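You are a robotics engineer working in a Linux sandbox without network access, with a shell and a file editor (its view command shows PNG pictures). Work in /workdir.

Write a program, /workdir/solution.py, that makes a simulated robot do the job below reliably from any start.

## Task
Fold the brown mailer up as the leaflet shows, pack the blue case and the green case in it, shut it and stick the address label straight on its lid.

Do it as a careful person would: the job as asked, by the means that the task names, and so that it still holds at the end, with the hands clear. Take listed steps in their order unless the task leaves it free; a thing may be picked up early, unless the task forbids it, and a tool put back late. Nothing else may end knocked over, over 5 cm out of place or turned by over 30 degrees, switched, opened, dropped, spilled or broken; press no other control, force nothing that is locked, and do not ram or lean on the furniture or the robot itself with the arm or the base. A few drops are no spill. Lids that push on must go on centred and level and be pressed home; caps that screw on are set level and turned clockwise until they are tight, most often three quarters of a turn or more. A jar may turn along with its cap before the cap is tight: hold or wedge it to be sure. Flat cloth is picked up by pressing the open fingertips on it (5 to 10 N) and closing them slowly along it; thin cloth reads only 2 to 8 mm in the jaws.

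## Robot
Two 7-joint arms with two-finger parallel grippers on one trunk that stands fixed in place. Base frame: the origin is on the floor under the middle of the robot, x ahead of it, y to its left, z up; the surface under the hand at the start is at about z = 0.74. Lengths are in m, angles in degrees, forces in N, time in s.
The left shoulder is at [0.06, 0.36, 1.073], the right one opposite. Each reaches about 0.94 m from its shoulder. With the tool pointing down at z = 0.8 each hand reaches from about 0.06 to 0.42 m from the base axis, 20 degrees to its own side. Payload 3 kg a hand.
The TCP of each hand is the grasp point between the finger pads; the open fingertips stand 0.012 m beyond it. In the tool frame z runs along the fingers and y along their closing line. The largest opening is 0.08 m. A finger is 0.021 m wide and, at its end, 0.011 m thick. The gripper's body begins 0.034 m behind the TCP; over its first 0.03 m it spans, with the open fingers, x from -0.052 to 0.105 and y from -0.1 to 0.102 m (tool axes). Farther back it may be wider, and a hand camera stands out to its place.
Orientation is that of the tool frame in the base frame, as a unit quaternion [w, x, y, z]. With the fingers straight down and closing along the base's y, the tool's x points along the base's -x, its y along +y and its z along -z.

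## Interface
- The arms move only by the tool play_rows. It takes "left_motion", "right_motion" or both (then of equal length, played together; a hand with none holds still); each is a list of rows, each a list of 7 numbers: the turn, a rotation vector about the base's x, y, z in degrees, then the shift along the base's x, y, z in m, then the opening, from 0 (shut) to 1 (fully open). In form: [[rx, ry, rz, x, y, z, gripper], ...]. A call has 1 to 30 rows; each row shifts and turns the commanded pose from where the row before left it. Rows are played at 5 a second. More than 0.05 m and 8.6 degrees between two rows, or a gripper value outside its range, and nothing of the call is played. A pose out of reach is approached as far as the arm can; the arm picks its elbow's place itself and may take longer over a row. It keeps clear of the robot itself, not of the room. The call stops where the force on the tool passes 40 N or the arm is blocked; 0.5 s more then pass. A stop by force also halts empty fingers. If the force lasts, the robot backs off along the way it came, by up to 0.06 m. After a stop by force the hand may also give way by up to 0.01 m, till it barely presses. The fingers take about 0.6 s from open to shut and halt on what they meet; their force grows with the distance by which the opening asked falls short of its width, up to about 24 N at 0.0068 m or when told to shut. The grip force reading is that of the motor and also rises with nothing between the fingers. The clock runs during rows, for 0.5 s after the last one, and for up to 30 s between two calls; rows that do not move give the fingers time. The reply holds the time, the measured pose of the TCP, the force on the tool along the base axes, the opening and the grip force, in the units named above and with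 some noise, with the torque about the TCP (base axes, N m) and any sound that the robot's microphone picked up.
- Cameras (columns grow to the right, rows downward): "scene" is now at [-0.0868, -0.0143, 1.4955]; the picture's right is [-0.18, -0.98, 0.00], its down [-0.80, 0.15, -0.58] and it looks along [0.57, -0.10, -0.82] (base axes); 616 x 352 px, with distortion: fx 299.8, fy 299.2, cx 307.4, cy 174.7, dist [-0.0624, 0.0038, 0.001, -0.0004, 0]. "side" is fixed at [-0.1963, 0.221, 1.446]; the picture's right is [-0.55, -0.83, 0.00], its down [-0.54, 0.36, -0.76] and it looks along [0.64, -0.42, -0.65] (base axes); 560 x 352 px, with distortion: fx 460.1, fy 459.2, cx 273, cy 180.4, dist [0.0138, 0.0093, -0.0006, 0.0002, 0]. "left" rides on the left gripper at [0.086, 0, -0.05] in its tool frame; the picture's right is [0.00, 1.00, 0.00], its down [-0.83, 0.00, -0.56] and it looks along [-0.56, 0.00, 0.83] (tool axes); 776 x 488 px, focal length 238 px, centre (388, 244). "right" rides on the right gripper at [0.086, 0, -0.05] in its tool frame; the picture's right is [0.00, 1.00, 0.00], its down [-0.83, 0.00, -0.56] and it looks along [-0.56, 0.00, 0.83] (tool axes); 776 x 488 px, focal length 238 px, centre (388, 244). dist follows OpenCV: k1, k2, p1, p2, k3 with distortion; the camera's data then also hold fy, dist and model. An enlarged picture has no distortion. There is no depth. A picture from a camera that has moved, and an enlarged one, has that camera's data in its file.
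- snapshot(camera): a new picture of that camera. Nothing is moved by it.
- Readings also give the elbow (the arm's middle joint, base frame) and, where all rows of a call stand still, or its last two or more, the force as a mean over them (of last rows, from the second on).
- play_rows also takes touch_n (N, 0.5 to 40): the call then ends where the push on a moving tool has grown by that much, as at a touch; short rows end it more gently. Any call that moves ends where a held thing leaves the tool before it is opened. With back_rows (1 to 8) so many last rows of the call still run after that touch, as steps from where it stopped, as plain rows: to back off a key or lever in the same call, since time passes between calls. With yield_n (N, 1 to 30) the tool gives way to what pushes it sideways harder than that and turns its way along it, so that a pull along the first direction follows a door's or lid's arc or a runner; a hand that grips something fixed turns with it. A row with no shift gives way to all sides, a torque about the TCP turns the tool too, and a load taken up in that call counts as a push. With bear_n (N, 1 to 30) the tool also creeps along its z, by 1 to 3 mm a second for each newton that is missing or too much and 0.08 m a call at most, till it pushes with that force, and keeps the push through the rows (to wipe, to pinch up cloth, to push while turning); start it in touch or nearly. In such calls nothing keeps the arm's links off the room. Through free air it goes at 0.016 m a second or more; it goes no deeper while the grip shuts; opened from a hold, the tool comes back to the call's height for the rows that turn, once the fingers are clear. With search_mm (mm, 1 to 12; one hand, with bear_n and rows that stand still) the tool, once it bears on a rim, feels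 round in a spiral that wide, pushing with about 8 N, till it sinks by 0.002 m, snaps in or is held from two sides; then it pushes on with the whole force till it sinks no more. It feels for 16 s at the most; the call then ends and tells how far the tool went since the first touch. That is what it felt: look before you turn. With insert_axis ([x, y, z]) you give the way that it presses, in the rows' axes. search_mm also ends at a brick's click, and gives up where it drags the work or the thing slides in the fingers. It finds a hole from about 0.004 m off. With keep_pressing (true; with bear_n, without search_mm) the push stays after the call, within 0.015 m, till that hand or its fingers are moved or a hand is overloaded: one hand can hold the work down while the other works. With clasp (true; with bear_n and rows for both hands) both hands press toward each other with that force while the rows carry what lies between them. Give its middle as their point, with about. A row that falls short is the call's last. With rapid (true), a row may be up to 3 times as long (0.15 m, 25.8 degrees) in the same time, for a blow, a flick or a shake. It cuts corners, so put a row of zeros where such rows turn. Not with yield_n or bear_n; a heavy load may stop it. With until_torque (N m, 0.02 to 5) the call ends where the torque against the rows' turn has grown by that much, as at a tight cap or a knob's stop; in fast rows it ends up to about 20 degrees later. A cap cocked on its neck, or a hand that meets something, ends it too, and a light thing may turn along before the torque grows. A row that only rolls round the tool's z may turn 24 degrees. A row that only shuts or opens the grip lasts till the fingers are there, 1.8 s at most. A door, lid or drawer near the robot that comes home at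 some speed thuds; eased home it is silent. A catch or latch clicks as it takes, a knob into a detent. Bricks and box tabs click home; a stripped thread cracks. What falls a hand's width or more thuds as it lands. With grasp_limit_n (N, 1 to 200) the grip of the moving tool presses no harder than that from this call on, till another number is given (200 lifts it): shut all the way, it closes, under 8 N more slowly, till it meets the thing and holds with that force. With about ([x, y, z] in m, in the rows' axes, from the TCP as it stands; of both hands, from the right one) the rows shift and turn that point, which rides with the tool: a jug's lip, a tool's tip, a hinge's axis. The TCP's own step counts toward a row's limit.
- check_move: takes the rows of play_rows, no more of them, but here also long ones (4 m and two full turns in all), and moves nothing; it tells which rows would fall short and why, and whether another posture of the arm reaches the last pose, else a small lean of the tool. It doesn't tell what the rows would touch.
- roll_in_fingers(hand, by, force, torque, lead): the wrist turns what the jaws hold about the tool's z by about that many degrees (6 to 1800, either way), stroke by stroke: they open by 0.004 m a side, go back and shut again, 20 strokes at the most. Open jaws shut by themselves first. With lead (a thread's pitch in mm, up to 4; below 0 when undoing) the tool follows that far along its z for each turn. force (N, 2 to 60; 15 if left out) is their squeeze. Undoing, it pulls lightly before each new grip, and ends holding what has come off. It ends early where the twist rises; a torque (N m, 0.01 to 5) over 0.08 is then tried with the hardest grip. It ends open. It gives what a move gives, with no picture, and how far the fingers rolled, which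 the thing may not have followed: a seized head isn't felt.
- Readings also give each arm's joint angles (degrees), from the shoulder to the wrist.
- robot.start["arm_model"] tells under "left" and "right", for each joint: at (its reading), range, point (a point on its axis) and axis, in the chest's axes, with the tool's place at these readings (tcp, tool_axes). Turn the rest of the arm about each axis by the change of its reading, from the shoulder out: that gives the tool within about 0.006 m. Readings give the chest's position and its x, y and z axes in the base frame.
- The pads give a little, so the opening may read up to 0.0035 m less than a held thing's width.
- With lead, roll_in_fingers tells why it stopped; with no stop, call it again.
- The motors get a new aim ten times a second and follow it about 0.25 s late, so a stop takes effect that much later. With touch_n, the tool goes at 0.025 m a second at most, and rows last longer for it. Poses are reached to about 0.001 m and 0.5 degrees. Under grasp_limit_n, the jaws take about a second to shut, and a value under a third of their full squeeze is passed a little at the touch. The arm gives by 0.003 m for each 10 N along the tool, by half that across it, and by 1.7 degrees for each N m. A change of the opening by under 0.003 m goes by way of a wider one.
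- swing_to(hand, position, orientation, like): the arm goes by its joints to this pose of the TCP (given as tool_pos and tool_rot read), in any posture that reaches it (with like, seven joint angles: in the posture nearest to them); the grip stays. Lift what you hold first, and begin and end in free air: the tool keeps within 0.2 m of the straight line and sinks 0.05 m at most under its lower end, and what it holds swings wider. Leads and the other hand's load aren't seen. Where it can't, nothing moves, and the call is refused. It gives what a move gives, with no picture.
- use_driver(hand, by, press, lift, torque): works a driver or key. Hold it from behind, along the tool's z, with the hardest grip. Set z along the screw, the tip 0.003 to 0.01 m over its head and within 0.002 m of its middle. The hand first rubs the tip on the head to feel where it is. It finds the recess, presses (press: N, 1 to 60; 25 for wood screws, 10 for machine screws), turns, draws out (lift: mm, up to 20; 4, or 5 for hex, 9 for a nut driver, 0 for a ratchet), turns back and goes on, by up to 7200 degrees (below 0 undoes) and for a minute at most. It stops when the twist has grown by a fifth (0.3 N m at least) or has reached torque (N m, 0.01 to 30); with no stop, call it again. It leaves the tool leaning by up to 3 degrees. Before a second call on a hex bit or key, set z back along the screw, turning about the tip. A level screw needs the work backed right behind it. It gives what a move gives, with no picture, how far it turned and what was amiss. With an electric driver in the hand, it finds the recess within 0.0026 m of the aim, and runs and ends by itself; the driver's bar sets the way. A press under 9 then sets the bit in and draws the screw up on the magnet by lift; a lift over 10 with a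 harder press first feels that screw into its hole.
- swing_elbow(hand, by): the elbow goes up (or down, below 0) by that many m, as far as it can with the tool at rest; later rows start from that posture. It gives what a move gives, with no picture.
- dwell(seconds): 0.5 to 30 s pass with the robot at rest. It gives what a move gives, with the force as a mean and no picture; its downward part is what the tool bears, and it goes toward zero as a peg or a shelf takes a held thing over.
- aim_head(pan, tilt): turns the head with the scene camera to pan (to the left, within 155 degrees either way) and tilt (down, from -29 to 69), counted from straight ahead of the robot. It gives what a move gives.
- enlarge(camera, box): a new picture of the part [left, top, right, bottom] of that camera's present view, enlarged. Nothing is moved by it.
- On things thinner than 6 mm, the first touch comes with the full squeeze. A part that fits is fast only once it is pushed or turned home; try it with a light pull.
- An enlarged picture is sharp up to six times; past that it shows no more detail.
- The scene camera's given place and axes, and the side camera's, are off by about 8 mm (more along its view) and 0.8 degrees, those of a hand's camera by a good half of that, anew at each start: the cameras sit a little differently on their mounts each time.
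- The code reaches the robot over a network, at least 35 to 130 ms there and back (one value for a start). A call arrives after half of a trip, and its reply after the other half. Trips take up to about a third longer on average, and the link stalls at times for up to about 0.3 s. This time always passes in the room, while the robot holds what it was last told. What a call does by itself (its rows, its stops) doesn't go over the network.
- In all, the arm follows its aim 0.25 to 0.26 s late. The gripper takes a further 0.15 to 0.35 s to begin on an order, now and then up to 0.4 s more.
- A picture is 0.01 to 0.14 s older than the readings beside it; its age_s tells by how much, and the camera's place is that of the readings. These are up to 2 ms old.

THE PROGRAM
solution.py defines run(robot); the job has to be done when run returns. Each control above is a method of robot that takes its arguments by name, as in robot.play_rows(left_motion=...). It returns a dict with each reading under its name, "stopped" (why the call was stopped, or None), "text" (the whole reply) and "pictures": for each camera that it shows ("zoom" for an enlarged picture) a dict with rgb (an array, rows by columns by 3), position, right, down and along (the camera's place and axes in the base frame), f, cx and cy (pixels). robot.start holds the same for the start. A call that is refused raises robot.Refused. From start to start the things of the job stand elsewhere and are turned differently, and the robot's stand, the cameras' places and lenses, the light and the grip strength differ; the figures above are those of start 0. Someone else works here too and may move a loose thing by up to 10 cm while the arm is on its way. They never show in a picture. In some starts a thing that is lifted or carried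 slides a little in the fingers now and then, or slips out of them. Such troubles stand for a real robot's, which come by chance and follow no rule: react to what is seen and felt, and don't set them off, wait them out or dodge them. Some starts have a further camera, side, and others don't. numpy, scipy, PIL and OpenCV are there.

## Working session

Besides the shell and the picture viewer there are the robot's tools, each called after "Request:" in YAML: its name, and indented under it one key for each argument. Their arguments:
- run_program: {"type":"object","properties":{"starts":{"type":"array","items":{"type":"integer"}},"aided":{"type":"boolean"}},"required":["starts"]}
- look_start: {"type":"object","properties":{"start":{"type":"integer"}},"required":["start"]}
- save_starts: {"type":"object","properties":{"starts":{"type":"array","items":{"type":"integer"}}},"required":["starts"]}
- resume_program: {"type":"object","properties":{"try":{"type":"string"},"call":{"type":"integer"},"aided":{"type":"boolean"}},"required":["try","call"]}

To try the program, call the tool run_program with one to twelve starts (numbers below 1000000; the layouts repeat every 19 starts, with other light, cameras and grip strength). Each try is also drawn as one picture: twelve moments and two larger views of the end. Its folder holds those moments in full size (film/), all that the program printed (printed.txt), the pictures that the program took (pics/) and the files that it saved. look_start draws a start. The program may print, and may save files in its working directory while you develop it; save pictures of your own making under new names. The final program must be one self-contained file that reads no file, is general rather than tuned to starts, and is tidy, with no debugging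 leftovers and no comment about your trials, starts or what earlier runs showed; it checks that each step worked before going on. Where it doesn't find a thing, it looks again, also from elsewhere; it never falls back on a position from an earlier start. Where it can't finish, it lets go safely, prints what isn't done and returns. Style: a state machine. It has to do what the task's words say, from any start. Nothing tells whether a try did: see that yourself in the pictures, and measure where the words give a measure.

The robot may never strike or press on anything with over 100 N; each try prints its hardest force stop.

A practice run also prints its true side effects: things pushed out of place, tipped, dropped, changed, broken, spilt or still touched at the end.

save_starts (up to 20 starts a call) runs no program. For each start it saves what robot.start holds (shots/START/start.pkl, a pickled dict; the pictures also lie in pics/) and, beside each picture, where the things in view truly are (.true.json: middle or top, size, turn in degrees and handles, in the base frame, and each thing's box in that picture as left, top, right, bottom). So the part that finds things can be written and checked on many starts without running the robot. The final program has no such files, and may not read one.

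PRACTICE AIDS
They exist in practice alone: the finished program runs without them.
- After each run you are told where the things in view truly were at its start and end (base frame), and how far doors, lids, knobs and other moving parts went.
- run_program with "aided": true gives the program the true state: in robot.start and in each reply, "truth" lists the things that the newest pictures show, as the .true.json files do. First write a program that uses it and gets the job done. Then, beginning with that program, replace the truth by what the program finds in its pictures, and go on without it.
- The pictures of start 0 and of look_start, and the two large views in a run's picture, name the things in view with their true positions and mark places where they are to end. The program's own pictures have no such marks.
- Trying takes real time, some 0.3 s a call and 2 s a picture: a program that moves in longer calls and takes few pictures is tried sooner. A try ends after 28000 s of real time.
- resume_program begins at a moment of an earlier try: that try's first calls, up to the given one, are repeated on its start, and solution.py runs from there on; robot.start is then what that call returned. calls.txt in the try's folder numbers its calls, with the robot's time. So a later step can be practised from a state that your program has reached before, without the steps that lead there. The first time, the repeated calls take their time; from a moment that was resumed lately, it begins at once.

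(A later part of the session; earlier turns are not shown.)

Request:
run_program:
  starts: [4,19,28,33,24,35,32,25,26,34,20,22]
  aided: true

```text
start 4: the program ran to its end; ended at 1180 s after 887 calls; force stops 0; side effects: none; picture: runs/068_start4/film.png
truly, at the start (base frame, m): brown mailer middle [0.342, -0.054, 0.741], turned -113.0 degrees; case middle [0.504, 0.095, 0.748], turned 81.0 degrees; brown mailer inside top [0.346, -0.055, 0.743], turned -113.0 degrees; case middle [0.417, 0.22, 0.748], turned -35.0 degrees; address label middle [0.513, -0.339, 0.815], turned -90.0 degrees; label feeder middle [0.563, -0.339, 0.777], turned -90.0 degrees; leaflet middle [0.777, -0.147, 0.873], turned -93.0 degrees; brown mailer right lid wing middle [0.442, -0.196, 0.741], turned to 0.0 degrees (shut 90.0, open 0.0); brown mailer tuck flap middle [0.542, -0.137, 0.741], turned to -0.0 degrees (shut 90.0, open 0.0); brown mailer left inner wall middle [0.41, 0.109, 0.741], turned to -0.0 degrees (shut 90.0, open 0.0); brown mailer left wall top middle [0.398, 0.08, 0.741], turned to -0.0 degrees (shut 90.0, open 0.0); brown mailer left back ear middle [0.448, 0.01, 0.741], turned to 0.0 degrees (shut 90.0, open 0.0); brown mailer left lid wing middle [0.514, -0.025, 0.741], turned to 0.0 degrees (shut 90.0, open 0.0); brown mailer left outer wall middle [0.386, 0.05, 0.741], turned to -0.0 degrees (shut 90.0, open 0.0); brown mailer lid middle [0.478, -0.111, 0.741], turned to -0.0 degrees (shut 90.0, open 0.0); brown mailer right back ear middle [0.371, -0.174, 0.741], turned to 0.0 degrees (shut 90.0, open 0.0)
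truly, at the end (base frame, m): brown mailer middle [0.47, -0.036, 0.741], turned -86.0 degrees; case middle [0.471, -0.036, 0.751], turned 94.0 degrees; brown mailer inside top [0.474, -0.035, 0.743], turned -86.0 degrees; case middle [0.471, -0.037, 0.767], turned -86.0 degrees; address label middle [0.477, -0.055, 0.8], turned -86.0 degrees; guide pin middle [0.34, 0.365, 0.792], turned -90.0 degrees; small black plate middle [0.455, 0.375, 0.76], turned -90.0 degrees; guide pin middle [0.29, 0.365, 0.792], turned -90.0 degrees; label feeder middle [0.563, -0.339, 0.777], turned -90.0 degrees; small black plate middle [0.455, 0.455, 0.76], turned -90.0 degrees; ribbed rest middle [0.455, 0.415, 0.748], turned -90.0 degrees; pin block middle [0.315, 0.365, 0.752], turned -90.0 degrees; brown mailer right wall top middle [0.476, -0.116, 0.799], turned to 92.9 degrees (shut 90.0, open 0.0); gripper head middle [0.555, 0.545, 0.793], turned -90.0 degrees; brown mailer right front ear middle [0.448, -0.118, 0.771], turned to 89.3 degrees (shut 90.0, open 0.0); brown mailer right outer wall middle [0.476, -0.119, 0.771], turned to 89.4 degrees (shut 90.0, open 0.0)
truly, parts that move: brown mailer right lid wing turns from 90 (shut) to 0 (open) degrees: 0 at the start, 0 to 0 on the way, 0 at the end; brown mailer tuck flap turns from 90 (shut) to 0 (open) degrees: -0 at the start, -0 to -0 on the way, -0 at the end; brown mailer left inner wall turns from 90 (shut) to 0 (open) degrees: -0 at the start, -0 to -0 on the way, -0 at the end; brown mailer left wall top turns from 90 (shut) to 0 (open) degrees: -0 at the start, -0 to -0 on the way, -0 at the end; brown mailer left back ear turns from 90 (shut) to 0 (open) degrees: 0 at the start, 0 to 0 on the way, 0 at the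 end; brown mailer left lid wing turns from 90 (shut) to 0 (open) degrees: 0 at the start, 0 to 0 on the way, 0 at the end; brown mailer left outer wall turns from 90 (shut) to 0 (open) degrees: -0 at the start, -0 to -0 on the way, -0 at the end; brown mailer lid turns from 90 (shut) to 0 (open) degrees: -0 at the start, -0 to -0 on the way, -0 at the end
label on lid [19.7  4.8] -0.3
label on lid [19.5  4.3] -0.2
The mailer is folded, packed, shut and labelled.

start 19: the program ran to its end; ended at 1140 s after 791 calls; force stops 1, the hardest at 40 N; side effects: none; picture: runs/068_start19/film.png
truly, at the start (base frame, m): brown mailer middle [0.468, -0.281, 0.742], turned 6.0 degrees; case middle [0.357, 0.013, 0.748], turned -111.0 degrees; brown mailer inside top [0.467, -0.277, 0.743], turned 6.0 degrees; case middle [0.529, 0.172, 0.748], turned -144.0 degrees; address label middle [0.456, -0.49, 0.815], turned -77.0 degrees; brown mailer tuck flap middle [0.443, -0.066, 0.742], turned to 0.0 degrees (shut 90.0, open 0.0); brown mailer lid middle [0.451, -0.135, 0.742], turned to -0.0 degrees (shut 90.0, open 0.0); brown mailer right lid wing middle [0.543, -0.125, 0.742], turned to -0.0 degrees (shut 90.0, open 0.0); brown mailer left lid wing middle [0.359, -0.145, 0.742], turned to -0.0 degrees (shut 90.0, open 0.0); brown mailer back wall middle [0.459, -0.207, 0.742], turned to -0.1 degrees (shut 90.0, open 0.0); brown mailer right back ear middle [0.558, -0.198, 0.742], turned to -0.0 degrees (shut 90.0, open 0.0); label feeder middle [0.505, -0.479, 0.777], turned -77.0 degrees; leaflet middle [0.768, -0.067, 0.873], turned -79.0 degrees; brown mailer left back ear middle [0.361, -0.22, 0.742], turned to 0.0 degrees (shut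 90.0, open 0.0); brown mailer left front ear middle [0.377, -0.365, 0.742], turned to -0.0 degrees (shut 90.0, open 0.0); brown mailer right outer wall middle [0.579, -0.269, 0.742], turned to -0.0 degrees (shut 90.0, open 0.0)
truly, at the end (base frame, m): brown mailer middle [0.478, -0.089, 0.741], turned -88.0 degrees; case middle [0.477, -0.089, 0.751], turned -87.0 degrees; brown mailer inside top [0.482, -0.089, 0.743], turned -88.0 degrees; case middle [0.479, -0.089, 0.767], turned -88.0 degrees; address label middle [0.485, -0.11, 0.8], turned -88.0 degrees; guide pin middle [0.39, 0.315, 0.792], turned -90.0 degrees; guide pin middle [0.34, 0.315, 0.792], turned -90.0 degrees; small black plate middle [0.505, 0.325, 0.76], turned -90.0 degrees; pin block middle [0.365, 0.315, 0.752], turned -90.0 degrees; small black plate middle [0.505, 0.405, 0.76], turned -90.0 degrees; brown mailer right wall top middle [0.481, -0.17, 0.799], turned to 92.6 degrees (shut 90.0, open 0.0); ribbed rest middle [0.505, 0.365, 0.748], turned -90.0 degrees; label feeder middle [0.505, -0.48, 0.777], turned -77.0 degrees; brown mailer right front ear middle [0.452, -0.171, 0.77], turned to 89.3 degrees (shut 90.0, open 0.0); brown mailer right outer wall middle [0.481, -0.173, 0.771], turned to 89.4 degrees (shut 90.0, open 0.0); brown mailer right inner wall middle [0.48, -0.166, 0.771], turned to 86.7 degrees (shut 90.0, open 0.0)
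truly, parts that move: brown mailer tuck flap turns from 90 (shut) to 0 (open) degrees: 0 at the start, 0 to 0 on the way, 0 at the end; brown mailer lid turns from 90 (shut) to 0 (open) degrees: -0 at the start, -0 to -0 on the way, 0 at the end; brown mailer right lid wing turns from 90 (shut) to 0 (open) degrees: -0 at the start, -0 to -0 on the way, -0 at the end; brown mailer left lid wing turns from 90 (shut) to 0 (open) degrees: -0 at the start, -0 to -0 on the way, -0 at the end; brown mailer back wall turns from 90 (shut) to 0 (open) degrees: -0.1 at the start, -0.1 to -0.1 on the way, -0.1 at the end; brown mailer right back ear turns from 90 (shut) to 0 (open) degrees: -0 at the start, -0 to -0 on the way, 0 at the end; brown mailer left back ear turns from 90 (shut) to 0 (open) degrees: 0 at the start, 0 to 0 on the way, 0 at the end; brown mailer left front ear turns from 90 (shut) to 0 (open) degrees: -0 at the start, -0 to -0 on the way, 0 at the end
label on lid [20.9  6.5] 0.2
label on lid [21.   6.1] 0.8
The mailer is folded, packed, shut and labelled.

start 28: the program ran to its end; ended at 236 s after 183 calls; force stops 0; side effects: none; picture: runs/068_start28/film.png
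truly, at the start (base frame, m): brown mailer middle [0.452, -0.288, 0.742], turned 23.0 degrees; case middle [0.349, 0.041, 0.748], turned -102.0 degrees; brown mailer inside top [0.451, -0.285, 0.743], turned 23.0 degrees; case middle [0.536, 0.036, 0.748], turned -21.0 degrees; address label middle [0.549, -0.439, 0.815], turned -118.0 degrees; brown mailer right lid wing middle [0.48, -0.117, 0.742], turned to -0.0 degrees (shut 90.0, open 0.0); brown mailer tuck flap middle [0.368, -0.089, 0.742], turned to 0.0 degrees (shut 90.0, open 0.0); brown mailer lid middle [0.395, -0.153, 0.742], turned to -0.0 degrees (shut 90.0, open 0.0); brown mailer right back ear middle [0.515, -0.182, 0.742], turned to -0.0 degrees (shut 90.0, open 0.0); brown mailer back wall middle [0.423, -0.22, 0.742], turned to -0.1 degrees (shut 90.0, open 0.0); label feeder middle [0.593, -0.462, 0.777], turned -118.0 degrees; brown mailer right outer wall middle [0.556, -0.244, 0.742], turned to -0.0 degrees (shut 90.0, open 0.0); brown mailer right wall top middle [0.586, -0.232, 0.742], turned to -0.0 degrees (shut 90.0, open 0.0); brown mailer right inner wall middle [0.615, -0.219, 0.742], turned to -0.0 degrees (shut 90.0, open 0.0); brown mailer left lid wing middle [0.309, -0.189, 0.742], turned to -0.0 degrees (shut 90.0, open 0.0); brown mailer left front ear middle [0.389, -0.394, 0.742], turned to -0.0 degrees (shut 90.0, open 0.0)
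truly, at the end (base frame, m): brown mailer middle [0.435, -0.143, 0.742], turned 25.0 degrees; case middle [0.625, 0.141, 0.748], turned -90.0 degrees; brown mailer inside top [0.434, -0.139, 0.743], turned 25.0 degrees; case middle [0.705, 0.142, 0.748], turned -90.0 degrees; address label middle [0.549, -0.439, 0.815], turned -118.0 degrees; guide pin middle [0.39, 0.265, 0.792], turned -90.0 degrees; guide pin middle [0.34, 0.265, 0.792], turned -90.0 degrees; small black plate middle [0.505, 0.355, 0.76], turned -90.0 degrees; small black plate middle [0.505, 0.275, 0.76], turned -90.0 degrees; pin block middle [0.365, 0.265, 0.752], turned -90.0 degrees; ribbed rest middle [0.505, 0.315, 0.748], turned -90.0 degrees; nest tray middle [0.365, 0.44, 0.757], turned -90.0 degrees; brown mailer left front ear middle [0.376, -0.251, 0.742], turned to 0.0 degrees (shut 90.0, open 0.0); gripper head middle [0.605, 0.445, 0.793], turned -90.0 degrees; brown mailer front wall middle [0.467, -0.21, 0.742], turned to 0.1 degrees (shut 90.0, open 0.0); label feeder middle [0.593, -0.462, 0.777], turned -118.0 degrees
truly, parts that move: brown mailer right lid wing turns from 90 (shut) to 0 (open) degrees: -0 at the start, -0 to -0 on the way, -0 at the end; brown mailer tuck flap turns from 90 (shut) to 0 (open) degrees: 0 at the start, 0 to 0 on the way, 0 at the end; brown mailer lid turns from 90 (shut) to 0 (open) degrees: -0 at the start, -0 to -0 on the way, -0 at the end; brown mailer right back ear turns from 90 (shut) to 0 (open) degrees: -0 at the start, -0 to -0 on the way, -0 at the end; brown mailer back wall turns from 90 (shut) to 0 (open) degrees: -0.1 at the start, -0.1 to -0.1 on the way, -0.1 at the end; brown mailer right outer wall turns from 90 (shut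) to 0 (open) degrees: -0 at the start, -0 to -0 on the way, -0 at the end; brown mailer right wall top turns from 90 (shut) to 0 (open) degrees: -0 at the start, -0 to -0 on the way, -0 at the end; brown mailer right inner wall turns from 90 (shut) to 0 (open) degrees: -0 at the start, -0 to -0 on the way, -0 at the end
Not done: drawing the blank's front wall over the bench's ed

start 33: the program ran to its end; ended at 1062 s after 803 calls; force stops 0; side effects: none; picture: runs/068_start33/film.png
truly, at the start (base frame, m): brown mailer middle [0.484, -0.229, 0.742], turned -41.0 degrees; case middle [0.378, 0.09, 0.748], turned -46.0 degrees; brown mailer inside top [0.486, -0.226, 0.743], turned -41.0 degrees; case middle [0.495, 0.079, 0.748], turned -124.0 degrees; address label middle [0.551, -0.466, 0.815], turned -80.0 degrees; brown mailer front wall middle [0.434, -0.285, 0.742], turned to -0.0 degrees (shut 90.0, open 0.0); brown mailer right front ear middle [0.51, -0.35, 0.742], turned to -0.0 degrees (shut 90.0, open 0.0); brown mailer left lid wing middle [0.511, -0.058, 0.742], turned to 0.2 degrees (shut 90.0, open 0.0); label feeder middle [0.601, -0.457, 0.777], turned -80.0 degrees; brown mailer left front ear middle [0.361, -0.218, 0.742], turned to 0.0 degrees (shut 90.0, open 0.0); brown mailer left back ear middle [0.457, -0.109, 0.742], turned to 0.0 degrees (shut 90.0, open 0.0); brown mailer right outer wall middle [0.568, -0.304, 0.742], turned to 0.1 degrees (shut 90.0, open 0.0); brown mailer right wall top middle [0.592, -0.325, 0.742], turned to 0.0 degrees (shut 90.0, open 0.0); brown mailer tuck flap middle [0.627, -0.067, 0.742], turned to -0.0 degrees (shut 90.0, open 0.0); brown mailer lid middle [0.581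, -0.119, 0.742], turned to 0.0 degrees (shut 90.0, open 0.0); brown mailer right inner wall middle [0.616, -0.346, 0.742], turned to 0.0 degrees (shut 90.0, open 0.0)
truly, at the end (base frame, m): brown mailer middle [0.49, -0.112, 0.741], turned -90.0 degrees; case middle [0.491, -0.111, 0.751], turned -90.0 degrees; brown mailer inside top [0.494, -0.112, 0.743], turned -90.0 degrees; case middle [0.492, -0.109, 0.767], turned -91.0 degrees; address label middle [0.497, -0.128, 0.808], turned -91.0 degrees; guide pin middle [0.39, 0.315, 0.792], turned -90.0 degrees; guide pin middle [0.34, 0.315, 0.792], turned -90.0 degrees; small black plate middle [0.505, 0.325, 0.76], turned -90.0 degrees; brown mailer right wall top middle [0.489, -0.192, 0.799], turned to 91.2 degrees (shut 90.0, open 0.0); pin block middle [0.365, 0.315, 0.752], turned -90.0 degrees; small black plate middle [0.505, 0.405, 0.76], turned -90.0 degrees; ribbed rest middle [0.505, 0.365, 0.748], turned -90.0 degrees; brown mailer right lid wing middle [0.496, -0.182, 0.785], turned to 93.8 degrees (shut 90.0, open 0.0); brown mailer right front ear middle [0.461, -0.192, 0.771], turned to 89.3 degrees (shut 90.0, open 0.0); brown mailer right outer wall middle [0.489, -0.195, 0.771], turned to 89.4 degrees (shut 90.0, open 0.0); brown mailer right inner wall middle [0.489, -0.188, 0.771], turned to 88.1 degrees (shut 90.0, open 0.0)
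truly, parts that move: brown mailer front wall turns from 90 (shut) to 0 (open) degrees: -0 at the start, -0 to -0 on the way, -0 at the end; brown mailer right front ear turns from 90 (shut) to 0 (open) degrees: -0 at the start, -0 to -0 on the way, 0 at the end; brown mailer left lid wing turns from 90 (shut) to 0 (open) degrees: 0.2 at the start, 0.2 to 0.2 on the way, 0.2 at the end; brown mailer left front ear turns from 90 (shut) to 0 (open) degrees: 0 at the start, 0 to 0 on the way, 0 at the end; brown mailer left back ear turns from 90 (shut) to 0 (open) degrees: 0 at the start, 0 to 0 on the way, 0 at the end; brown mailer right outer wall turns from 90 (shut) to 0 (open) degrees: 0.1 at the start, 0.1 to 0.1 on the way, 0.1 at the end; brown mailer right wall top turns from 90 (shut) to 0 (open) degrees: 0 at the start, 0 to 0 on the way, 0 at the end; brown mailer tuck flap turns from 90 (shut) to 0 (open) degrees: -0 at the start, -0 to -0 on the way, -0 at the end
label on lid [16.5  8.7] 0.0
label on lid [17.3  8.9] 0.1
The mailer is folded, packed, shut and labelled.

start 24: the program ran to its end; ended at 1013 s after 765 calls; force stops 0; side effects: none; picture: runs/068_start24/film.png
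truly, at the start (base frame, m): brown mailer middle [0.398, -0.176, 0.741], turned -92.0 degrees; case middle [0.599, 0.186, 0.748], turned -107.0 degrees; brown mailer inside top [0.402, -0.176, 0.743], turned -92.0 degrees; case middle [0.582, 0.045, 0.748], turned 56.0 degrees; address label middle [0.416, -0.479, 0.815], turned -68.0 degrees; label feeder middle [0.463, -0.461, 0.777], turned -68.0 degrees; brown mailer right inner wall middle [0.392, -0.352, 0.741], turned to -0.0 degrees (shut 90.0, open 0.0); brown mailer right wall top middle [0.393, -0.321, 0.741], turned to -0.0 degrees (shut 90.0, open 0.0); brown mailer right outer wall middle [0.395, -0.288, 0.741], turned to -0.0 degrees (shut 90.0, open 0.0); brown mailer right back ear middle [0.468, -0.278, 0.741], turned to 0.0 degrees (shut 90.0, open 0.0); brown mailer right lid wing middle [0.542, -0.274, 0.741], turned to 0.0 degrees (shut 90.0, open 0.0); brown mailer right front ear middle [0.322, -0.273, 0.741], turned to -0.0 degrees (shut 90.0, open 0.0); brown mailer back wall middle [0.473, -0.178, 0.741], turned to -0.0 degrees (shut 90.0, open 0.0); brown mailer lid middle [0.546, -0.181, 0.741], turned to -0.0 degrees (shut 90.0, open 0.0); brown mailer left lid wing middle [0.548, -0.088, 0.741], turned to 0.0 degrees (shut 90.0, open 0.0); brown mailer front wall middle [0.324, -0.173, 0.741], turned to -0.0 degrees (shut 90.0, open 0.0)
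truly, at the end (base frame, m): brown mailer middle [0.493, -0.097, 0.741], turned -85.0 degrees; case middle [0.491, -0.098, 0.751], turned -86.0 degrees; brown mailer inside top [0.497, -0.097, 0.743], turned -85.0 degrees; case middle [0.489, -0.095, 0.767], turned 94.0 degrees; address label middle [0.502, -0.114, 0.807], turned -86.0 degrees; guide pin middle [0.44, 0.315, 0.792], turned -90.0 degrees; guide pin middle [0.39, 0.315, 0.792], turned -90.0 degrees; pin block middle [0.415, 0.315, 0.752], turned -90.0 degrees; label feeder middle [0.463, -0.461, 0.777], turned -68.0 degrees; brown mailer right wall top middle [0.5, -0.177, 0.799], turned to 93.2 degrees (shut 90.0, open 0.0); small black plate middle [0.555, 0.325, 0.76], turned -90.0 degrees; small black plate middle [0.555, 0.405, 0.76], turned -90.0 degrees; brown mailer right front ear middle [0.471, -0.179, 0.771], turned to 89.3 degrees (shut 90.0, open 0.0); brown mailer right lid wing middle [0.505, -0.167, 0.784], turned to 94.5 degrees (shut 90.0, open 0.0); ribbed rest middle [0.555, 0.365, 0.748], turned -90.0 degrees; brown mailer right outer wall middle [0.5, -0.181, 0.771], turned to 89.5 degrees (shut 90.0, open 0.0)
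truly, parts that move: brown mailer right inner wall turns from 90 (shut) to 0 (open) degrees: -0 at the start, -0 to -0 on the way, -0 at the end; brown mailer right wall top turns from 90 (shut) to 0 (open) degrees: -0 at the start, -0 to -0 on the way, -0 at the end; brown mailer right outer wall turns from 90 (shut) to 0 (open) degrees: -0 at the start, -0 to -0 on the way, -0 at the end; brown mailer right back ear turns from 90 (shut) to 0 (open) degrees: 0 at the start, 0 to 0 on the way, 0 at the end; brown mailer right lid wing turns from 90 (shut) to 0 (open) degrees: 0 at the start, 0 to 0 on the way, 0 at the end; brown mailer right front ear turns from 90 (shut) to 0 (open) degrees: -0 at the start, -0 to -0 on the way, -0 at the end; brown mailer back wall turns from 90 (shut) to 0 (open) degrees: -0 at the start, -0 to -0 on the way, 0 at the end; brown mailer lid turns from 90 (shut) to 0 (open) degrees: -0 at the start, -0 to -0 on the way, 0 at the end
label on lid [17.6 11.1] 0.9
label on lid [17.  10.3] 0.9
The mailer is folded, packed, shut and labelled.

start 35: the program ran to its end; ended at 1048 s after 756 calls; force stops 1, the hardest at 40 N; side effects: none; picture: runs/068_start35/film.png
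truly, at the start (base frame, m): brown mailer middle [0.612, -0.153, 0.742], turned -59.0 degrees; case middle [0.623, 0.162, 0.748], turned -140.0 degrees; brown mailer inside top [0.615, -0.151, 0.743], turned -59.0 degrees; case middle [0.512, 0.279, 0.748], turned 19.0 degrees; address label middle [0.496, -0.402, 0.815], turned -59.0 degrees; label feeder middle [0.539, -0.377, 0.777], turned -59.0 degrees; brown mailer right front ear middle [0.601, -0.276, 0.742], turned to -0.0 degrees (shut 90.0, open 0.0); guide pin middle [0.54, 0.365, 0.792], turned -90.0 degrees; guide pin middle [0.49, 0.365, 0.792], turned -90.0 degrees; brown mailer left inner wall middle [0.52, -0.002, 0.742], turned to -0.0 degrees (shut 90.0, open 0.0); brown mailer front wall middle [0.548, -0.191, 0.742], turned to -0.0 degrees (shut 90.0, open 0.0); brown mailer left lid wing middle [0.689, 0.003, 0.742], turned to -0.0 degrees (shut 90.0, open 0.0); brown mailer right outer wall middle [0.67, -0.249, 0.742], turned to -0.0 degrees (shut 90.0, open 0.0); brown mailer right wall top middle [0.687, -0.277, 0.742], turned to -0.0 degrees (shut 90.0, open 0.0); brown mailer left wall top middle [0.536, -0.029, 0.742], turned to -0.0 degrees (shut 90.0, open 0.0); brown mailer left back ear middle [0.622, -0.03, 0.742], turned to 0.0 degrees (shut 90.0, open 0.0)
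truly, at the end (base frame, m): brown mailer middle [0.504, -0.058, 0.741], turned -85.0 degrees; case middle [0.502, -0.058, 0.751], turned -85.0 degrees; brown mailer inside top [0.508, -0.058, 0.743], turned -85.0 degrees; case middle [0.505, -0.058, 0.767], turned 95.0 degrees; address label middle [0.512, -0.077, 0.807], turned -85.0 degrees; guide pin middle [0.49, 0.365, 0.792], turned -89.0 degrees; guide pin middle [0.54, 0.365, 0.792], turned -90.0 degrees; label feeder middle [0.539, -0.377, 0.777], turned -59.0 degrees; pin block middle [0.515, 0.365, 0.752], turned -90.0 degrees; brown mailer right wall top middle [0.511, -0.138, 0.799], turned to 92.9 degrees (shut 90.0, open 0.0); brown mailer right front ear middle [0.483, -0.141, 0.771], turned to 89.3 degrees (shut 90.0, open 0.0); brown mailer right outer wall middle [0.512, -0.141, 0.771], turned to 89.4 degrees (shut 90.0, open 0.0); brown mailer right lid wing middle [0.517, -0.128, 0.784], turned to 94.5 degrees (shut 90.0, open 0.0); brown mailer right inner wall middle [0.511, -0.134, 0.771], turned to 86.4 degrees (shut 90.0, open 0.0); brown mailer right back ear middle [0.54, -0.135, 0.771], turned to 89.3 degrees (shut 90.0, open 0.0); nest tray middle [0.515, 0.54, 0.757], turned -90.0 degrees
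truly, parts that move: brown mailer right front ear turns from 90 (shut) to 0 (open) degrees: -0 at the start, -0 to -0 on the way, -0 at the end; brown mailer left inner wall turns from 90 (shut) to 0 (open) degrees: -0 at the start, -0 to -0 on the way, -0 at the end; brown mailer front wall turns from 90 (shut) to 0 (open) degrees: -0 at the start, -0 to -0 on the way, -0 at the end; brown mailer left lid wing turns from 90 (shut) to 0 (open) degrees: -0 at the start, -0 to -0 on the way, -0 at the end; brown mailer right outer wall turns from 90 (shut) to 0 (open) degrees: -0 at the start, -0 to -0 on the way, -0 at the end; brown mailer right wall top turns from 90 (shut) to 0 (open) degrees: -0 at the start, -0 to -0 on the way, -0 at the end; brown mailer left wall top turns from 90 (shut) to 0 (open) degrees: -0 at the start, -0 to -0 on the way, -0 at the end; brown mailer left back ear turns from 90 (shut) to 0 (open) degrees: 0 at the start, 0 to 0 on the way, 0 at the end
label on lid [19.3 10.7] 1.5
label on lid [19.6 11.6] 1.9
The mailer is folded, packed, shut and labelled.

start 32: the program ran to its end; ended at 1103 s after 850 calls; force stops 1, the hardest at 40 N; side effects: none; picture: runs/068_start32/film.png
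truly, at the start (base frame, m): brown mailer middle [0.671, -0.094, 0.742], turned 155.0 degrees; case middle [0.522, 0.176, 0.748], turned 105.0 degrees; brown mailer inside top [0.669, -0.097, 0.743], turned 155.0 degrees; case middle [0.772, 0.157, 0.748], turned -65.0 degrees; address label middle [0.661, -0.47, 0.815], turned -90.0 degrees; guide pin middle [0.59, 0.315, 0.792], turned -90.0 degrees; brown mailer tuck flap middle [0.58, -0.29, 0.742], turned to 0.0 degrees (shut 90.0, open 0.0); guide pin middle [0.54, 0.315, 0.792], turned -90.0 degrees; small black plate middle [0.705, 0.325, 0.76], turned -90.0 degrees; brown mailer lid middle [0.609, -0.228, 0.742], turned to -0.0 degrees (shut 90.0, open 0.0); brown mailer right lid wing middle [0.525, -0.188, 0.742], turned to -0.0 degrees (shut 90.0, open 0.0); pin block middle [0.565, 0.315, 0.752], turned -90.0 degrees; brown mailer right front ear middle [0.611, 0.014, 0.742], turned to -0.0 degrees (shut 90.0, open 0.0); ribbed rest middle [0.705, 0.365, 0.748], turned -90.0 degrees; brown mailer left lid wing middle [0.693, -0.266, 0.742], turned to -0.0 degrees (shut 90.0, open 0.0); small black plate middle [0.705, 0.405, 0.76], turned -90.0 degrees
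truly, at the end (base frame, m): brown mailer middle [0.537, -0.1, 0.741], turned -88.0 degrees; case middle [0.538, -0.1, 0.751], turned 93.0 degrees; brown mailer inside top [0.541, -0.1, 0.743], turned -88.0 degrees; case middle [0.537, -0.101, 0.767], turned -88.0 degrees; address label middle [0.544, -0.118, 0.803], turned -88.0 degrees; guide pin middle [0.54, 0.315, 0.792], turned -90.0 degrees; guide pin middle [0.59, 0.315, 0.792], turned -90.0 degrees; brown mailer right wall top middle [0.541, -0.18, 0.799], turned to 91.5 degrees (shut 90.0, open 0.0); pin block middle [0.565, 0.315, 0.752], turned -90.0 degrees; brown mailer right front ear middle [0.512, -0.181, 0.771], turned to 89.3 degrees (shut 90.0, open 0.0); brown mailer right outer wall middle [0.541, -0.184, 0.771], turned to 89.4 degrees (shut 90.0, open 0.0); brown mailer right lid wing middle [0.549, -0.17, 0.78], turned to 94.1 degrees (shut 90.0, open 0.0); brown mailer right inner wall middle [0.54, -0.177, 0.771], turned to 87.8 degrees (shut 90.0, open 0.0); brown mailer right back ear middle [0.57, -0.179, 0.771], turned to 89.3 degrees (shut 90.0, open 0.0); nest tray middle [0.565, 0.49, 0.757], turned -90.0 degrees; brown mailer lid middle [0.547, -0.1, 0.801], turned to 95.0 degrees (shut 90.0, open 0.0)
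truly, parts that move: brown mailer tuck flap turns from 90 (shut) to 0 (open) degrees: 0 at the start, 0 to 0 on the way, 0 at the end; brown mailer lid turns from 90 (shut) to 0 (open) degrees: -0 at the start, -0 to -0 on the way, -0 at the end; brown mailer right lid wing turns from 90 (shut) to 0 (open) degrees: -0 at the start, -0 to -0 on the way, -0 at the end; brown mailer right front ear turns from 90 (shut) to 0 (open) degrees: -0 at the start, -0 to -0 on the way, -0 at the end; brown mailer left lid wing turns from 90 (shut) to 0 (open) degrees: -0 at the start, -0 to -0 on the way, 0 at the end; brown mailer back wall turns from 90 (shut) to 0 (open) degrees: -0.1 at the start, -0.1 to -0.1 on the way, -0.1 at the end; brown mailer right back ear turns from 90 (shut) to 0 (open) degrees: -0 at the start, -0 to -0 on the way, -0 at the end; brown mailer front wall turns from 90 (shut) to 0 (open) degrees: -0 at the start, -0 to -0 on the way, -0 at the end
label on lid [16.9  6.8] 0.0
label on lid [17.1  7.2] -0.1
The mailer is folded, packed, shut and labelled.

start 25: the program ran to its end; ended at 955 s after 647 calls; force stops 1, the hardest at 40 N; side effects: none; picture: runs/068_start25/film.png
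truly, at the start (base frame, m): brown mailer middle [0.631, -0.062, 0.742], turned -117.0 degrees; case middle [0.731, 0.275, 0.748], turned 156.0 degrees; brown mailer inside top [0.635, -0.064, 0.743], turned -117.0 degrees; case middle [0.781, 0.133, 0.748], turned -16.0 degrees; address label middle [0.797, -0.39, 0.815], turned -119.0 degrees; guide pin middle [0.59, 0.365, 0.792], turned -90.0 degrees; guide pin middle [0.64, 0.365, 0.792], turned -90.0 degrees; brown mailer right inner wall middle [0.551, -0.22, 0.742], turned to -0.0 degrees (shut 90.0, open 0.0); brown mailer right wall top middle [0.566, -0.192, 0.742], turned to -0.0 degrees (shut 90.0, open 0.0); pin block middle [0.615, 0.365, 0.752], turned -90.0 degrees; brown mailer right outer wall middle [0.58, -0.163, 0.742], turned to -0.0 degrees (shut 90.0, open 0.0); brown mailer right back ear middle [0.651, -0.184, 0.742], turned to -0.0 degrees (shut 90.0, open 0.0); brown mailer right front ear middle [0.521, -0.118, 0.742], turned to -0.0 degrees (shut 90.0, open 0.0); brown mailer right lid wing middle [0.72, -0.212, 0.742], turned to -0.0 degrees (shut 90.0, open 0.0); small black plate middle [0.755, 0.375, 0.76], turned -90.0 degrees; brown mailer back wall middle [0.698, -0.096, 0.742], turned to -0.1 degrees (shut 90.0, open 0.0)
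truly, at the end (base frame, m): brown mailer middle [0.528, 0.039, 0.742], turned -103.0 degrees; case middle [0.715, 0.244, 0.748], turned 91.0 degrees; brown mailer inside top [0.532, 0.039, 0.743], turned -103.0 degrees; case middle [0.796, 0.243, 0.748], turned -90.0 degrees; address label middle [0.797, -0.39, 0.815], turned -119.0 degrees; guide pin middle [0.59, 0.365, 0.792], turned -90.0 degrees; guide pin middle [0.64, 0.365, 0.792], turned -90.0 degrees; brown mailer left front ear middle [0.498, 0.147, 0.769], turned to -14.2 degrees (shut 90.0, open 0.0); pin block middle [0.615, 0.365, 0.752], turned -90.0 degrees; brown mailer left lid wing middle [0.601, 0.118, 0.843], turned to 0.4 degrees (shut 90.0, open 0.0); brown mailer left inner wall middle [0.567, 0.211, 0.742], turned to 1.0 degrees (shut 90.0, open 0.0); brown mailer left wall top middle [0.56, 0.181, 0.742], turned to -0.9 degrees (shut 90.0, open 0.0); brown mailer right lid wing middle [0.56, -0.063, 0.843], turned to -0.3 degrees (shut 90.0, open 0.0); brown mailer left outer wall middle [0.553, 0.149, 0.742], turned to -0.1 degrees (shut 90.0, open 0.0); brown mailer tuck flap middle [0.581, 0.027, 0.912], turned to 1.6 degrees (shut 90.0, open 0.0); brown mailer right inner wall middle [0.501, -0.08, 0.77], turned to 39.5 degrees (shut 90.0, open 0.0)
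truly, parts that move: brown mailer right inner wall turns from 90 (shut) to 0 (open) degrees: -0 at the start, -0 to -0 on the way, -0 at the end; brown mailer right wall top turns from 90 (shut) to 0 (open) degrees: -0 at the start, -0 to -0 on the way, -0 at the end; brown mailer right outer wall turns from 90 (shut) to 0 (open) degrees: -0 at the start, -0 to -0 on the way, 0 at the end; brown mailer right back ear turns from 90 (shut) to 0 (open) degrees: -0 at the start, -0 to -0 on the way, -0 at the end; brown mailer right front ear turns from 90 (shut) to 0 (open) degrees: -0 at the start, -0 to -0 on the way, -0 at the end; brown mailer right lid wing turns from 90 (shut) to 0 (open) degrees: -0 at the start, -0 to -0 on the way, -0 at the end; brown mailer back wall turns from 90 (shut) to 0 (open) degrees: -0.1 at the start, -0.1 to -0.1 on the way, -0.1 at the end; brown mailer front wall turns from 90 (shut) to 0 (open) degrees: -0 at the start, -0 to -0 on the way, -0 at the end
Not done: rolling the right side in; keeping the back wall u

start 26: the program ran to its end; ended at 1250 s after 926 calls; force stops 2, the hardest at 40 N; side effects: none; picture: runs/068_start26/film.png
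truly, at the start (base frame, m): brown mailer middle [0.716, -0.092, 0.742], turned 100.0 degrees; case middle [0.451, 0.064, 0.748], turned -42.0 degrees; brown mailer inside top [0.712, -0.093, 0.743], turned 100.0 degrees; case middle [0.566, 0.12, 0.748], turned 94.0 degrees; address label middle [0.433, -0.477, 0.815], turned -69.0 degrees; label feeder middle [0.48, -0.459, 0.777], turned -69.0 degrees; brown mailer right lid wing middle [0.554, -0.027, 0.742], turned to -0.0 degrees (shut 90.0, open 0.0); brown mailer right back ear middle [0.626, -0.007, 0.742], turned to -0.0 degrees (shut 90.0, open 0.0); brown mailer right inner wall middle [0.684, 0.082, 0.742], turned to -0.0 degrees (shut 90.0, open 0.0); brown mailer right wall top middle [0.69, 0.051, 0.742], turned to -0.0 degrees (shut 90.0, open 0.0); brown mailer left lid wing middle [0.587, -0.209, 0.742], turned to -0.0 degrees (shut 90.0, open 0.0); brown mailer right outer wall middle [0.696, 0.019, 0.742], turned to -0.0 degrees (shut 90.0, open 0.0); guide pin middle [0.49, 0.315, 0.792], turned -90.0 degrees; guide pin middle [0.44, 0.315, 0.792], turned -90.0 degrees; brown mailer lid middle [0.57, -0.118, 0.742], turned to -0.0 degrees (shut 90.0, open 0.0); brown mailer tuck flap middle [0.502, -0.13, 0.742], turned to 0.0 degrees (shut 90.0, open 0.0)
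truly, at the end (base frame, m): brown mailer middle [0.494, -0.108, 0.741], turned -85.0 degrees; case middle [0.494, -0.108, 0.751], turned -85.0 degrees; brown mailer inside top [0.498, -0.107, 0.743], turned -85.0 degrees; case middle [0.496, -0.107, 0.767], turned 95.0 degrees; address label middle [0.502, -0.123, 0.803], turned -85.0 degrees; guide pin middle [0.44, 0.315, 0.792], turned -90.0 degrees; guide pin middle [0.49, 0.315, 0.792], turned -90.0 degrees; pin block middle [0.465, 0.315, 0.752], turned -90.0 degrees; label feeder middle [0.48, -0.459, 0.777], turned -69.0 degrees; brown mailer right wall top middle [0.501, -0.188, 0.799], turned to 92.0 degrees (shut 90.0, open 0.0); brown mailer right front ear middle [0.472, -0.19, 0.771], turned to 89.3 degrees (shut 90.0, open 0.0); brown mailer right outer wall middle [0.501, -0.191, 0.771], turned to 89.4 degrees (shut 90.0, open 0.0); brown mailer right lid wing middle [0.508, -0.177, 0.781], turned to 94.4 degrees (shut 90.0, open 0.0); brown mailer right inner wall middle [0.5, -0.184, 0.771], turned to 87.3 degrees (shut 90.0, open 0.0); nest tray middle [0.465, 0.49, 0.757], turned -90.0 degrees; brown mailer right back ear middle [0.53, -0.185, 0.771], turned to 89.3 degrees (shut 90.0, open 0.0)
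truly, parts that move: brown mailer right lid wing turns from 90 (shut) to 0 (open) degrees: -0 at the start, -0 to -0 on the way, -0 at the end; brown mailer right back ear turns from 90 (shut) to 0 (open) degrees: -0 at the start, -0 to -0 on the way, -0 at the end; brown mailer right inner wall turns from 90 (shut) to 0 (open) degrees: -0 at the start, -0 to -0 on the way, -0 at the end; brown mailer right wall top turns from 90 (shut) to 0 (open) degrees: -0 at the start, -0 to -0 on the way, -0 at the end; brown mailer left lid wing turns from 90 (shut) to 0 (open) degrees: -0 at the start, -0 to -0 on the way, -0 at the end; brown mailer right outer wall turns from 90 (shut) to 0 (open) degrees: -0 at the start, -0 to -0 on the way, -0 at the end; brown mailer lid turns from 90 (shut) to 0 (open) degrees: -0 at the start, -0 to -0 on the way, 0 at the end; brown mailer tuck flap turns from 90 (shut) to 0 (open) degrees: 0 at the start, 0 to 0 on the way, 0 at the end
label on lid [15.4  7.7] -0.3
label on lid [15.5  8.8] -0.2
The mailer is folded, packed, shut and labelled.

start 34: the program ran to its end; ended at 273 s after 199 calls; force stops 0; side effects: none; picture: runs/068_start34/film.png
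truly, at the start (base frame, m): brown mailer middle [0.49, -0.317, 0.742], turned 85.0 degrees; case middle [0.452, 0.128, 0.748], turned 87.0 degrees; brown mailer inside top [0.486, -0.316, 0.743], turned 85.0 degrees; case middle [0.404, -0.038, 0.748], turned 136.0 degrees; address label middle [0.603, -0.527, 0.815], turned -79.0 degrees; brown mailer left back ear middle [0.409, -0.41, 0.742], turned to 0.0 degrees (shut 90.0, open 0.0); brown mailer left lid wing middle [0.335, -0.397, 0.742], turned to -0.0 degrees (shut 90.0, open 0.0); brown mailer left wall top middle [0.478, -0.461, 0.742], turned to -0.0 degrees (shut 90.0, open 0.0); brown mailer left inner wall middle [0.475, -0.492, 0.742], turned to -0.0 degrees (shut 90.0, open 0.0); brown mailer left outer wall middle [0.48, -0.429, 0.742], turned to -0.0 degrees (shut 90.0, open 0.0); brown mailer lid middle [0.343, -0.305, 0.742], turned to -0.1 degrees (shut 90.0, open 0.0); brown mailer back wall middle [0.415, -0.311, 0.742], turned to -0.1 degrees (shut 90.0, open 0.0); brown mailer right inner wall middle [0.504, -0.141, 0.742], turned to -0.0 degrees (shut 90.0, open 0.0); brown mailer tuck flap middle [0.274, -0.299, 0.741], turned to -0.0 degrees (shut 90.0, open 0.0); brown mailer left front ear middle [0.554, -0.422, 0.742], turned to -0.0 degrees (shut 90.0, open 0.0); brown mailer right wall top middle [0.502, -0.172, 0.742], turned to -0.0 degrees (shut 90.0, open 0.0)
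truly, at the end (base frame, m): brown mailer middle [0.483, -0.116, 0.742], turned 86.0 degrees; case middle [0.705, 0.143, 0.748], turned 91.0 degrees; brown mailer inside top [0.479, -0.115, 0.743], turned 86.0 degrees; case middle [0.625, 0.143, 0.748], turned 90.0 degrees; address label middle [0.603, -0.527, 0.815], turned -79.0 degrees; guide pin middle [0.44, 0.265, 0.792], turned -90.0 degrees; guide pin middle [0.39, 0.265, 0.792], turned -90.0 degrees; pin block middle [0.415, 0.265, 0.752], turned -90.0 degrees; nest tray middle [0.415, 0.44, 0.757], turned -90.0 degrees; brown mailer left inner wall middle [0.47, -0.291, 0.742], turned to 0.0 degrees (shut 90.0, open 0.0); small black plate middle [0.555, 0.355, 0.76], turned -90.0 degrees; brown mailer left wall top middle [0.472, -0.26, 0.742], turned to 0.0 degrees (shut 90.0, open 0.0); small black plate middle [0.555, 0.275, 0.76], turned -90.0 degrees; ribbed rest middle [0.555, 0.315, 0.748], turned -90.0 degrees; brown mailer left outer wall middle [0.475, -0.228, 0.742], turned to 0.0 degrees (shut 90.0, open 0.0); brown mailer left back ear middle [0.403, -0.209, 0.742], turned to 0.2 degrees (shut 90.0, open 0.0)
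truly, parts that move: brown mailer left back ear turns from 90 (shut) to 0 (open) degrees: 0 at the start, 0 to 0 on the way, 0 at the end; brown mailer left lid wing turns from 90 (shut) to 0 (open) degrees: -0 at the start, -0 to -0 on the way, -0 at the end; brown mailer left wall top turns from 90 (shut) to 0 (open) degrees: -0 at the start, -0 to -0 on the way, -0 at the end; brown mailer left inner wall turns from 90 (shut) to 0 (open) degrees: -0 at the start, -0 to -0 on the way, -0 at the end; brown mailer left outer wall turns from 90 (shut) to 0 (open) degrees: -0 at the start, -0 to -0 on the way, -0 at the end; brown mailer lid turns from 90 (shut) to 0 (open) degrees: -0.1 at the start, -0.1 to -0.1 on the way, -0.1 at the end; brown mailer back wall turns from 90 (shut) to 0 (open) degrees: -0.1 at the start, -0.1 to -0.1 on the way, -0.1 at the end; brown mailer right inner wall turns from 90 (shut) to 0 (open) degrees: -0 at the start, -0 to -0 on the way, -0 at the end
Not done: drawing the blank's front wall over the bench's ed

start 20: the program ran to its end; ended at 1096 s after 818 calls; force stops 1, the hardest at 40 N; side effects: none; picture: runs/068_start20/film.png
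truly, at the start (base frame, m): brown mailer middle [0.569, -0.164, 0.742], turned 41.0 degrees; case middle [0.456, 0.173, 0.748], turned 89.0 degrees; brown mailer inside top [0.566, -0.161, 0.743], turned 41.0 degrees; case middle [0.718, 0.189, 0.748], turned 48.0 degrees; address label middle [0.675, -0.398, 0.815], turned -103.0 degrees; brown mailer left wall top middle [0.459, -0.259, 0.742], turned to -0.0 degrees (shut 90.0, open 0.0); brown mailer left outer wall middle [0.484, -0.238, 0.742], turned to -0.0 degrees (shut 90.0, open 0.0); brown mailer left inner wall middle [0.435, -0.28, 0.742], turned to -0.0 degrees (shut 90.0, open 0.0); brown mailer left back ear middle [0.446, -0.174, 0.742], turned to 0.0 degrees (shut 90.0, open 0.0); brown mailer left front ear middle [0.541, -0.285, 0.742], turned to -0.0 degrees (shut 90.0, open 0.0); small black plate middle [0.655, 0.375, 0.76], turned -90.0 degrees; guide pin middle [0.54, 0.365, 0.792], turned -90.0 degrees; brown mailer left lid wing middle [0.403, -0.114, 0.742], turned to -0.0 degrees (shut 90.0, open 0.0); brown mailer back wall middle [0.52, -0.108, 0.742], turned to -0.1 degrees (shut 90.0, open 0.0); brown mailer right lid wing middle [0.543, 0.008, 0.742], turned to -0.0 degrees (shut 90.0, open 0.0); brown mailer front wall middle [0.617, -0.221, 0.742], turned to -0.0 degrees (shut 90.0, open 0.0)
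truly, at the end (base frame, m): brown mailer middle [0.486, -0.058, 0.741], turned -88.0 degrees; case middle [0.487, -0.058, 0.751], turned 92.0 degrees; brown mailer inside top [0.49, -0.058, 0.743], turned -88.0 degrees; case middle [0.489, -0.058, 0.767], turned 92.0 degrees; address label middle [0.491, -0.075, 0.806], turned -89.0 degrees; guide pin middle [0.49, 0.365, 0.792], turned -90.0 degrees; guide pin middle [0.54, 0.365, 0.792], turned -90.0 degrees; pin block middle [0.515, 0.365, 0.752], turned -90.0 degrees; brown mailer right wall top middle [0.489, -0.138, 0.799], turned to 94.2 degrees (shut 90.0, open 0.0); brown mailer right front ear middle [0.46, -0.139, 0.771], turned to 89.3 degrees (shut 90.0, open 0.0); brown mailer right lid wing middle [0.495, -0.13, 0.783], turned to 89.7 degrees (shut 90.0, open 0.0); brown mailer right outer wall middle [0.489, -0.141, 0.771], turned to 89.5 degrees (shut 90.0, open 0.0); brown mailer right inner wall middle [0.489, -0.134, 0.771], turned to 85.1 degrees (shut 90.0, open 0.0); brown mailer right back ear middle [0.518, -0.137, 0.771], turned to 89.3 degrees (shut 90.0, open 0.0); nest tray middle [0.515, 0.54, 0.757], turned -90.0 degrees; small black plate middle [0.655, 0.375, 0.76], turned -90.0 degrees
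truly, parts that move: brown mailer left wall top turns from 90 (shut) to 0 (open) degrees: -0 at the start, -0 to -0 on the way, -0 at the end; brown mailer left outer wall turns from 90 (shut) to 0 (open) degrees: -0 at the start, -0 to -0 on the way, -0 at the end; brown mailer left inner wall turns from 90 (shut) to 0 (open) degrees: -0 at the start, -0 to -0 on the way, -0 at the end; brown mailer left back ear turns from 90 (shut) to 0 (open) degrees: 0 at the start, 0 to 0 on the way, 0 at the end; brown mailer left front ear turns from 90 (shut) to 0 (open) degrees: -0 at the start, -0 to -0 on the way, 0 at the end; brown mailer left lid wing turns from 90 (shut) to 0 (open) degrees: -0 at the start, -0 to -0 on the way, -0 at the end; brown mailer back wall turns from 90 (shut) to 0 (open) degrees: -0.1 at the start, -0.1 to -0.1 on the way, -0.1 at the end; brown mailer right lid wing turns from 90 (shut) to 0 (open) degrees: -0 at the start, -0 to -0 on the way, -0 at the end
label on lid [17.8  6.4] -0.1
label on lid [17.5  6.6] 0.3
The mailer is folded, packed, shut and labelled.

start 22: the program ran to its end; ended at 1194 s after 880 calls; force stops 1, the hardest at 40 N; side effects: none; picture: runs/068_start22/film.png
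truly, at the start (base frame, m): brown mailer middle [0.594, -0.087, 0.742], turned 84.0 degrees; case middle [0.479, 0.205, 0.748], turned 64.0 degrees; brown mailer inside top [0.59, -0.087, 0.743], turned 84.0 degrees; case middle [0.621, 0.231, 0.748], turned -119.0 degrees; address label middle [0.498, -0.437, 0.815], turned -54.0 degrees; label feeder middle [0.538, -0.407, 0.777], turned -54.0 degrees; brown mailer right inner wall middle [0.612, 0.088, 0.742], turned to -0.0 degrees (shut 90.0, open 0.0); brown mailer left inner wall middle [0.576, -0.263, 0.742], turned to -0.0 degrees (shut 90.0, open 0.0); brown mailer left wall top middle [0.58, -0.231, 0.742], turned to -0.0 degrees (shut 90.0, open 0.0); brown mailer right wall top middle [0.609, 0.057, 0.742], turned to -0.0 degrees (shut 90.0, open 0.0); brown mailer left outer wall middle [0.583, -0.199, 0.742], turned to -0.0 degrees (shut 90.0, open 0.0); brown mailer right back ear middle [0.531, 0.019, 0.742], turned to -0.0 degrees (shut 90.0, open 0.0); brown mailer right outer wall middle [0.605, 0.025, 0.742], turned to -0.0 degrees (shut 90.0, open 0.0); brown mailer left back ear middle [0.512, -0.179, 0.742], turned to 0.0 degrees (shut 90.0, open 0.0); brown mailer right lid wing middle [0.457, 0.02, 0.742], turned to -0.0 degrees (shut 90.0, open 0.0); brown mailer left front ear middle [0.657, -0.194, 0.742], turned to -0.0 degrees (shut 90.0, open 0.0)
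truly, at the end (base frame, m): brown mailer middle [0.475, -0.053, 0.741], turned -83.0 degrees; case middle [0.479, -0.056, 0.751], turned 94.0 degrees; brown mailer inside top [0.479, -0.053, 0.743], turned -83.0 degrees; case middle [0.475, -0.053, 0.767], turned -84.0 degrees; address label middle [0.481, -0.068, 0.8], turned -84.0 degrees; guide pin middle [0.44, 0.365, 0.792], turned -90.0 degrees; guide pin middle [0.39, 0.365, 0.792], turned -90.0 degrees; pin block middle [0.415, 0.365, 0.752], turned -90.0 degrees; label feeder middle [0.538, -0.407, 0.777], turned -54.0 degrees; small black plate middle [0.555, 0.375, 0.76], turned -90.0 degrees; brown mailer right wall top middle [0.485, -0.133, 0.799], turned to 92.2 degrees (shut 90.0, open 0.0); small black plate middle [0.555, 0.455, 0.76], turned -90.0 degrees; ribbed rest middle [0.555, 0.415, 0.748], turned -90.0 degrees; brown mailer right front ear middle [0.456, -0.136, 0.771], turned to 89.3 degrees (shut 90.0, open 0.0); brown mailer right outer wall middle [0.485, -0.136, 0.771], turned to 89.4 degrees (shut 90.0, open 0.0); brown mailer right inner wall middle [0.484, -0.129, 0.771], turned to 87.1 degrees (shut 90.0, open 0.0)
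truly, parts that move: brown mailer right inner wall turns from 90 (shut) to 0 (open) degrees: -0 at the start, -0 to -0 on the way, -0 at the end; brown mailer left inner wall turns from 90 (shut) to 0 (open) degrees: -0 at the start, -0 to -0 on the way, -0 at the end; brown mailer left wall top turns from 90 (shut) to 0 (open) degrees: -0 at the start, -0 to -0 on the way, -0 at the end; brown mailer right wall top turns from 90 (shut) to 0 (open) degrees: -0 at the start, -0 to -0 on the way, -0 at the end; brown mailer left outer wall turns from 90 (shut) to 0 (open) degrees: -0 at the start, -0 to -0 on the way, -0 at the end; brown mailer right back ear turns from 90 (shut) to 0 (open) degrees: -0 at the start, -0 to -0 on the way, 0 at the end; brown mailer right outer wall turns from 90 (shut) to 0 (open) degrees: -0 at the start, -0 to -0 on the way, -0 at the end; brown mailer left back ear turns from 90 (shut) to 0 (open) degrees: 0 at the start, 0 to 0 on the way, 0 at the end
label on lid [14.3  1. ] -1.0
label on lid [14.5  3.1] -0.5
The mailer is folded, packed, shut and labelled.
```

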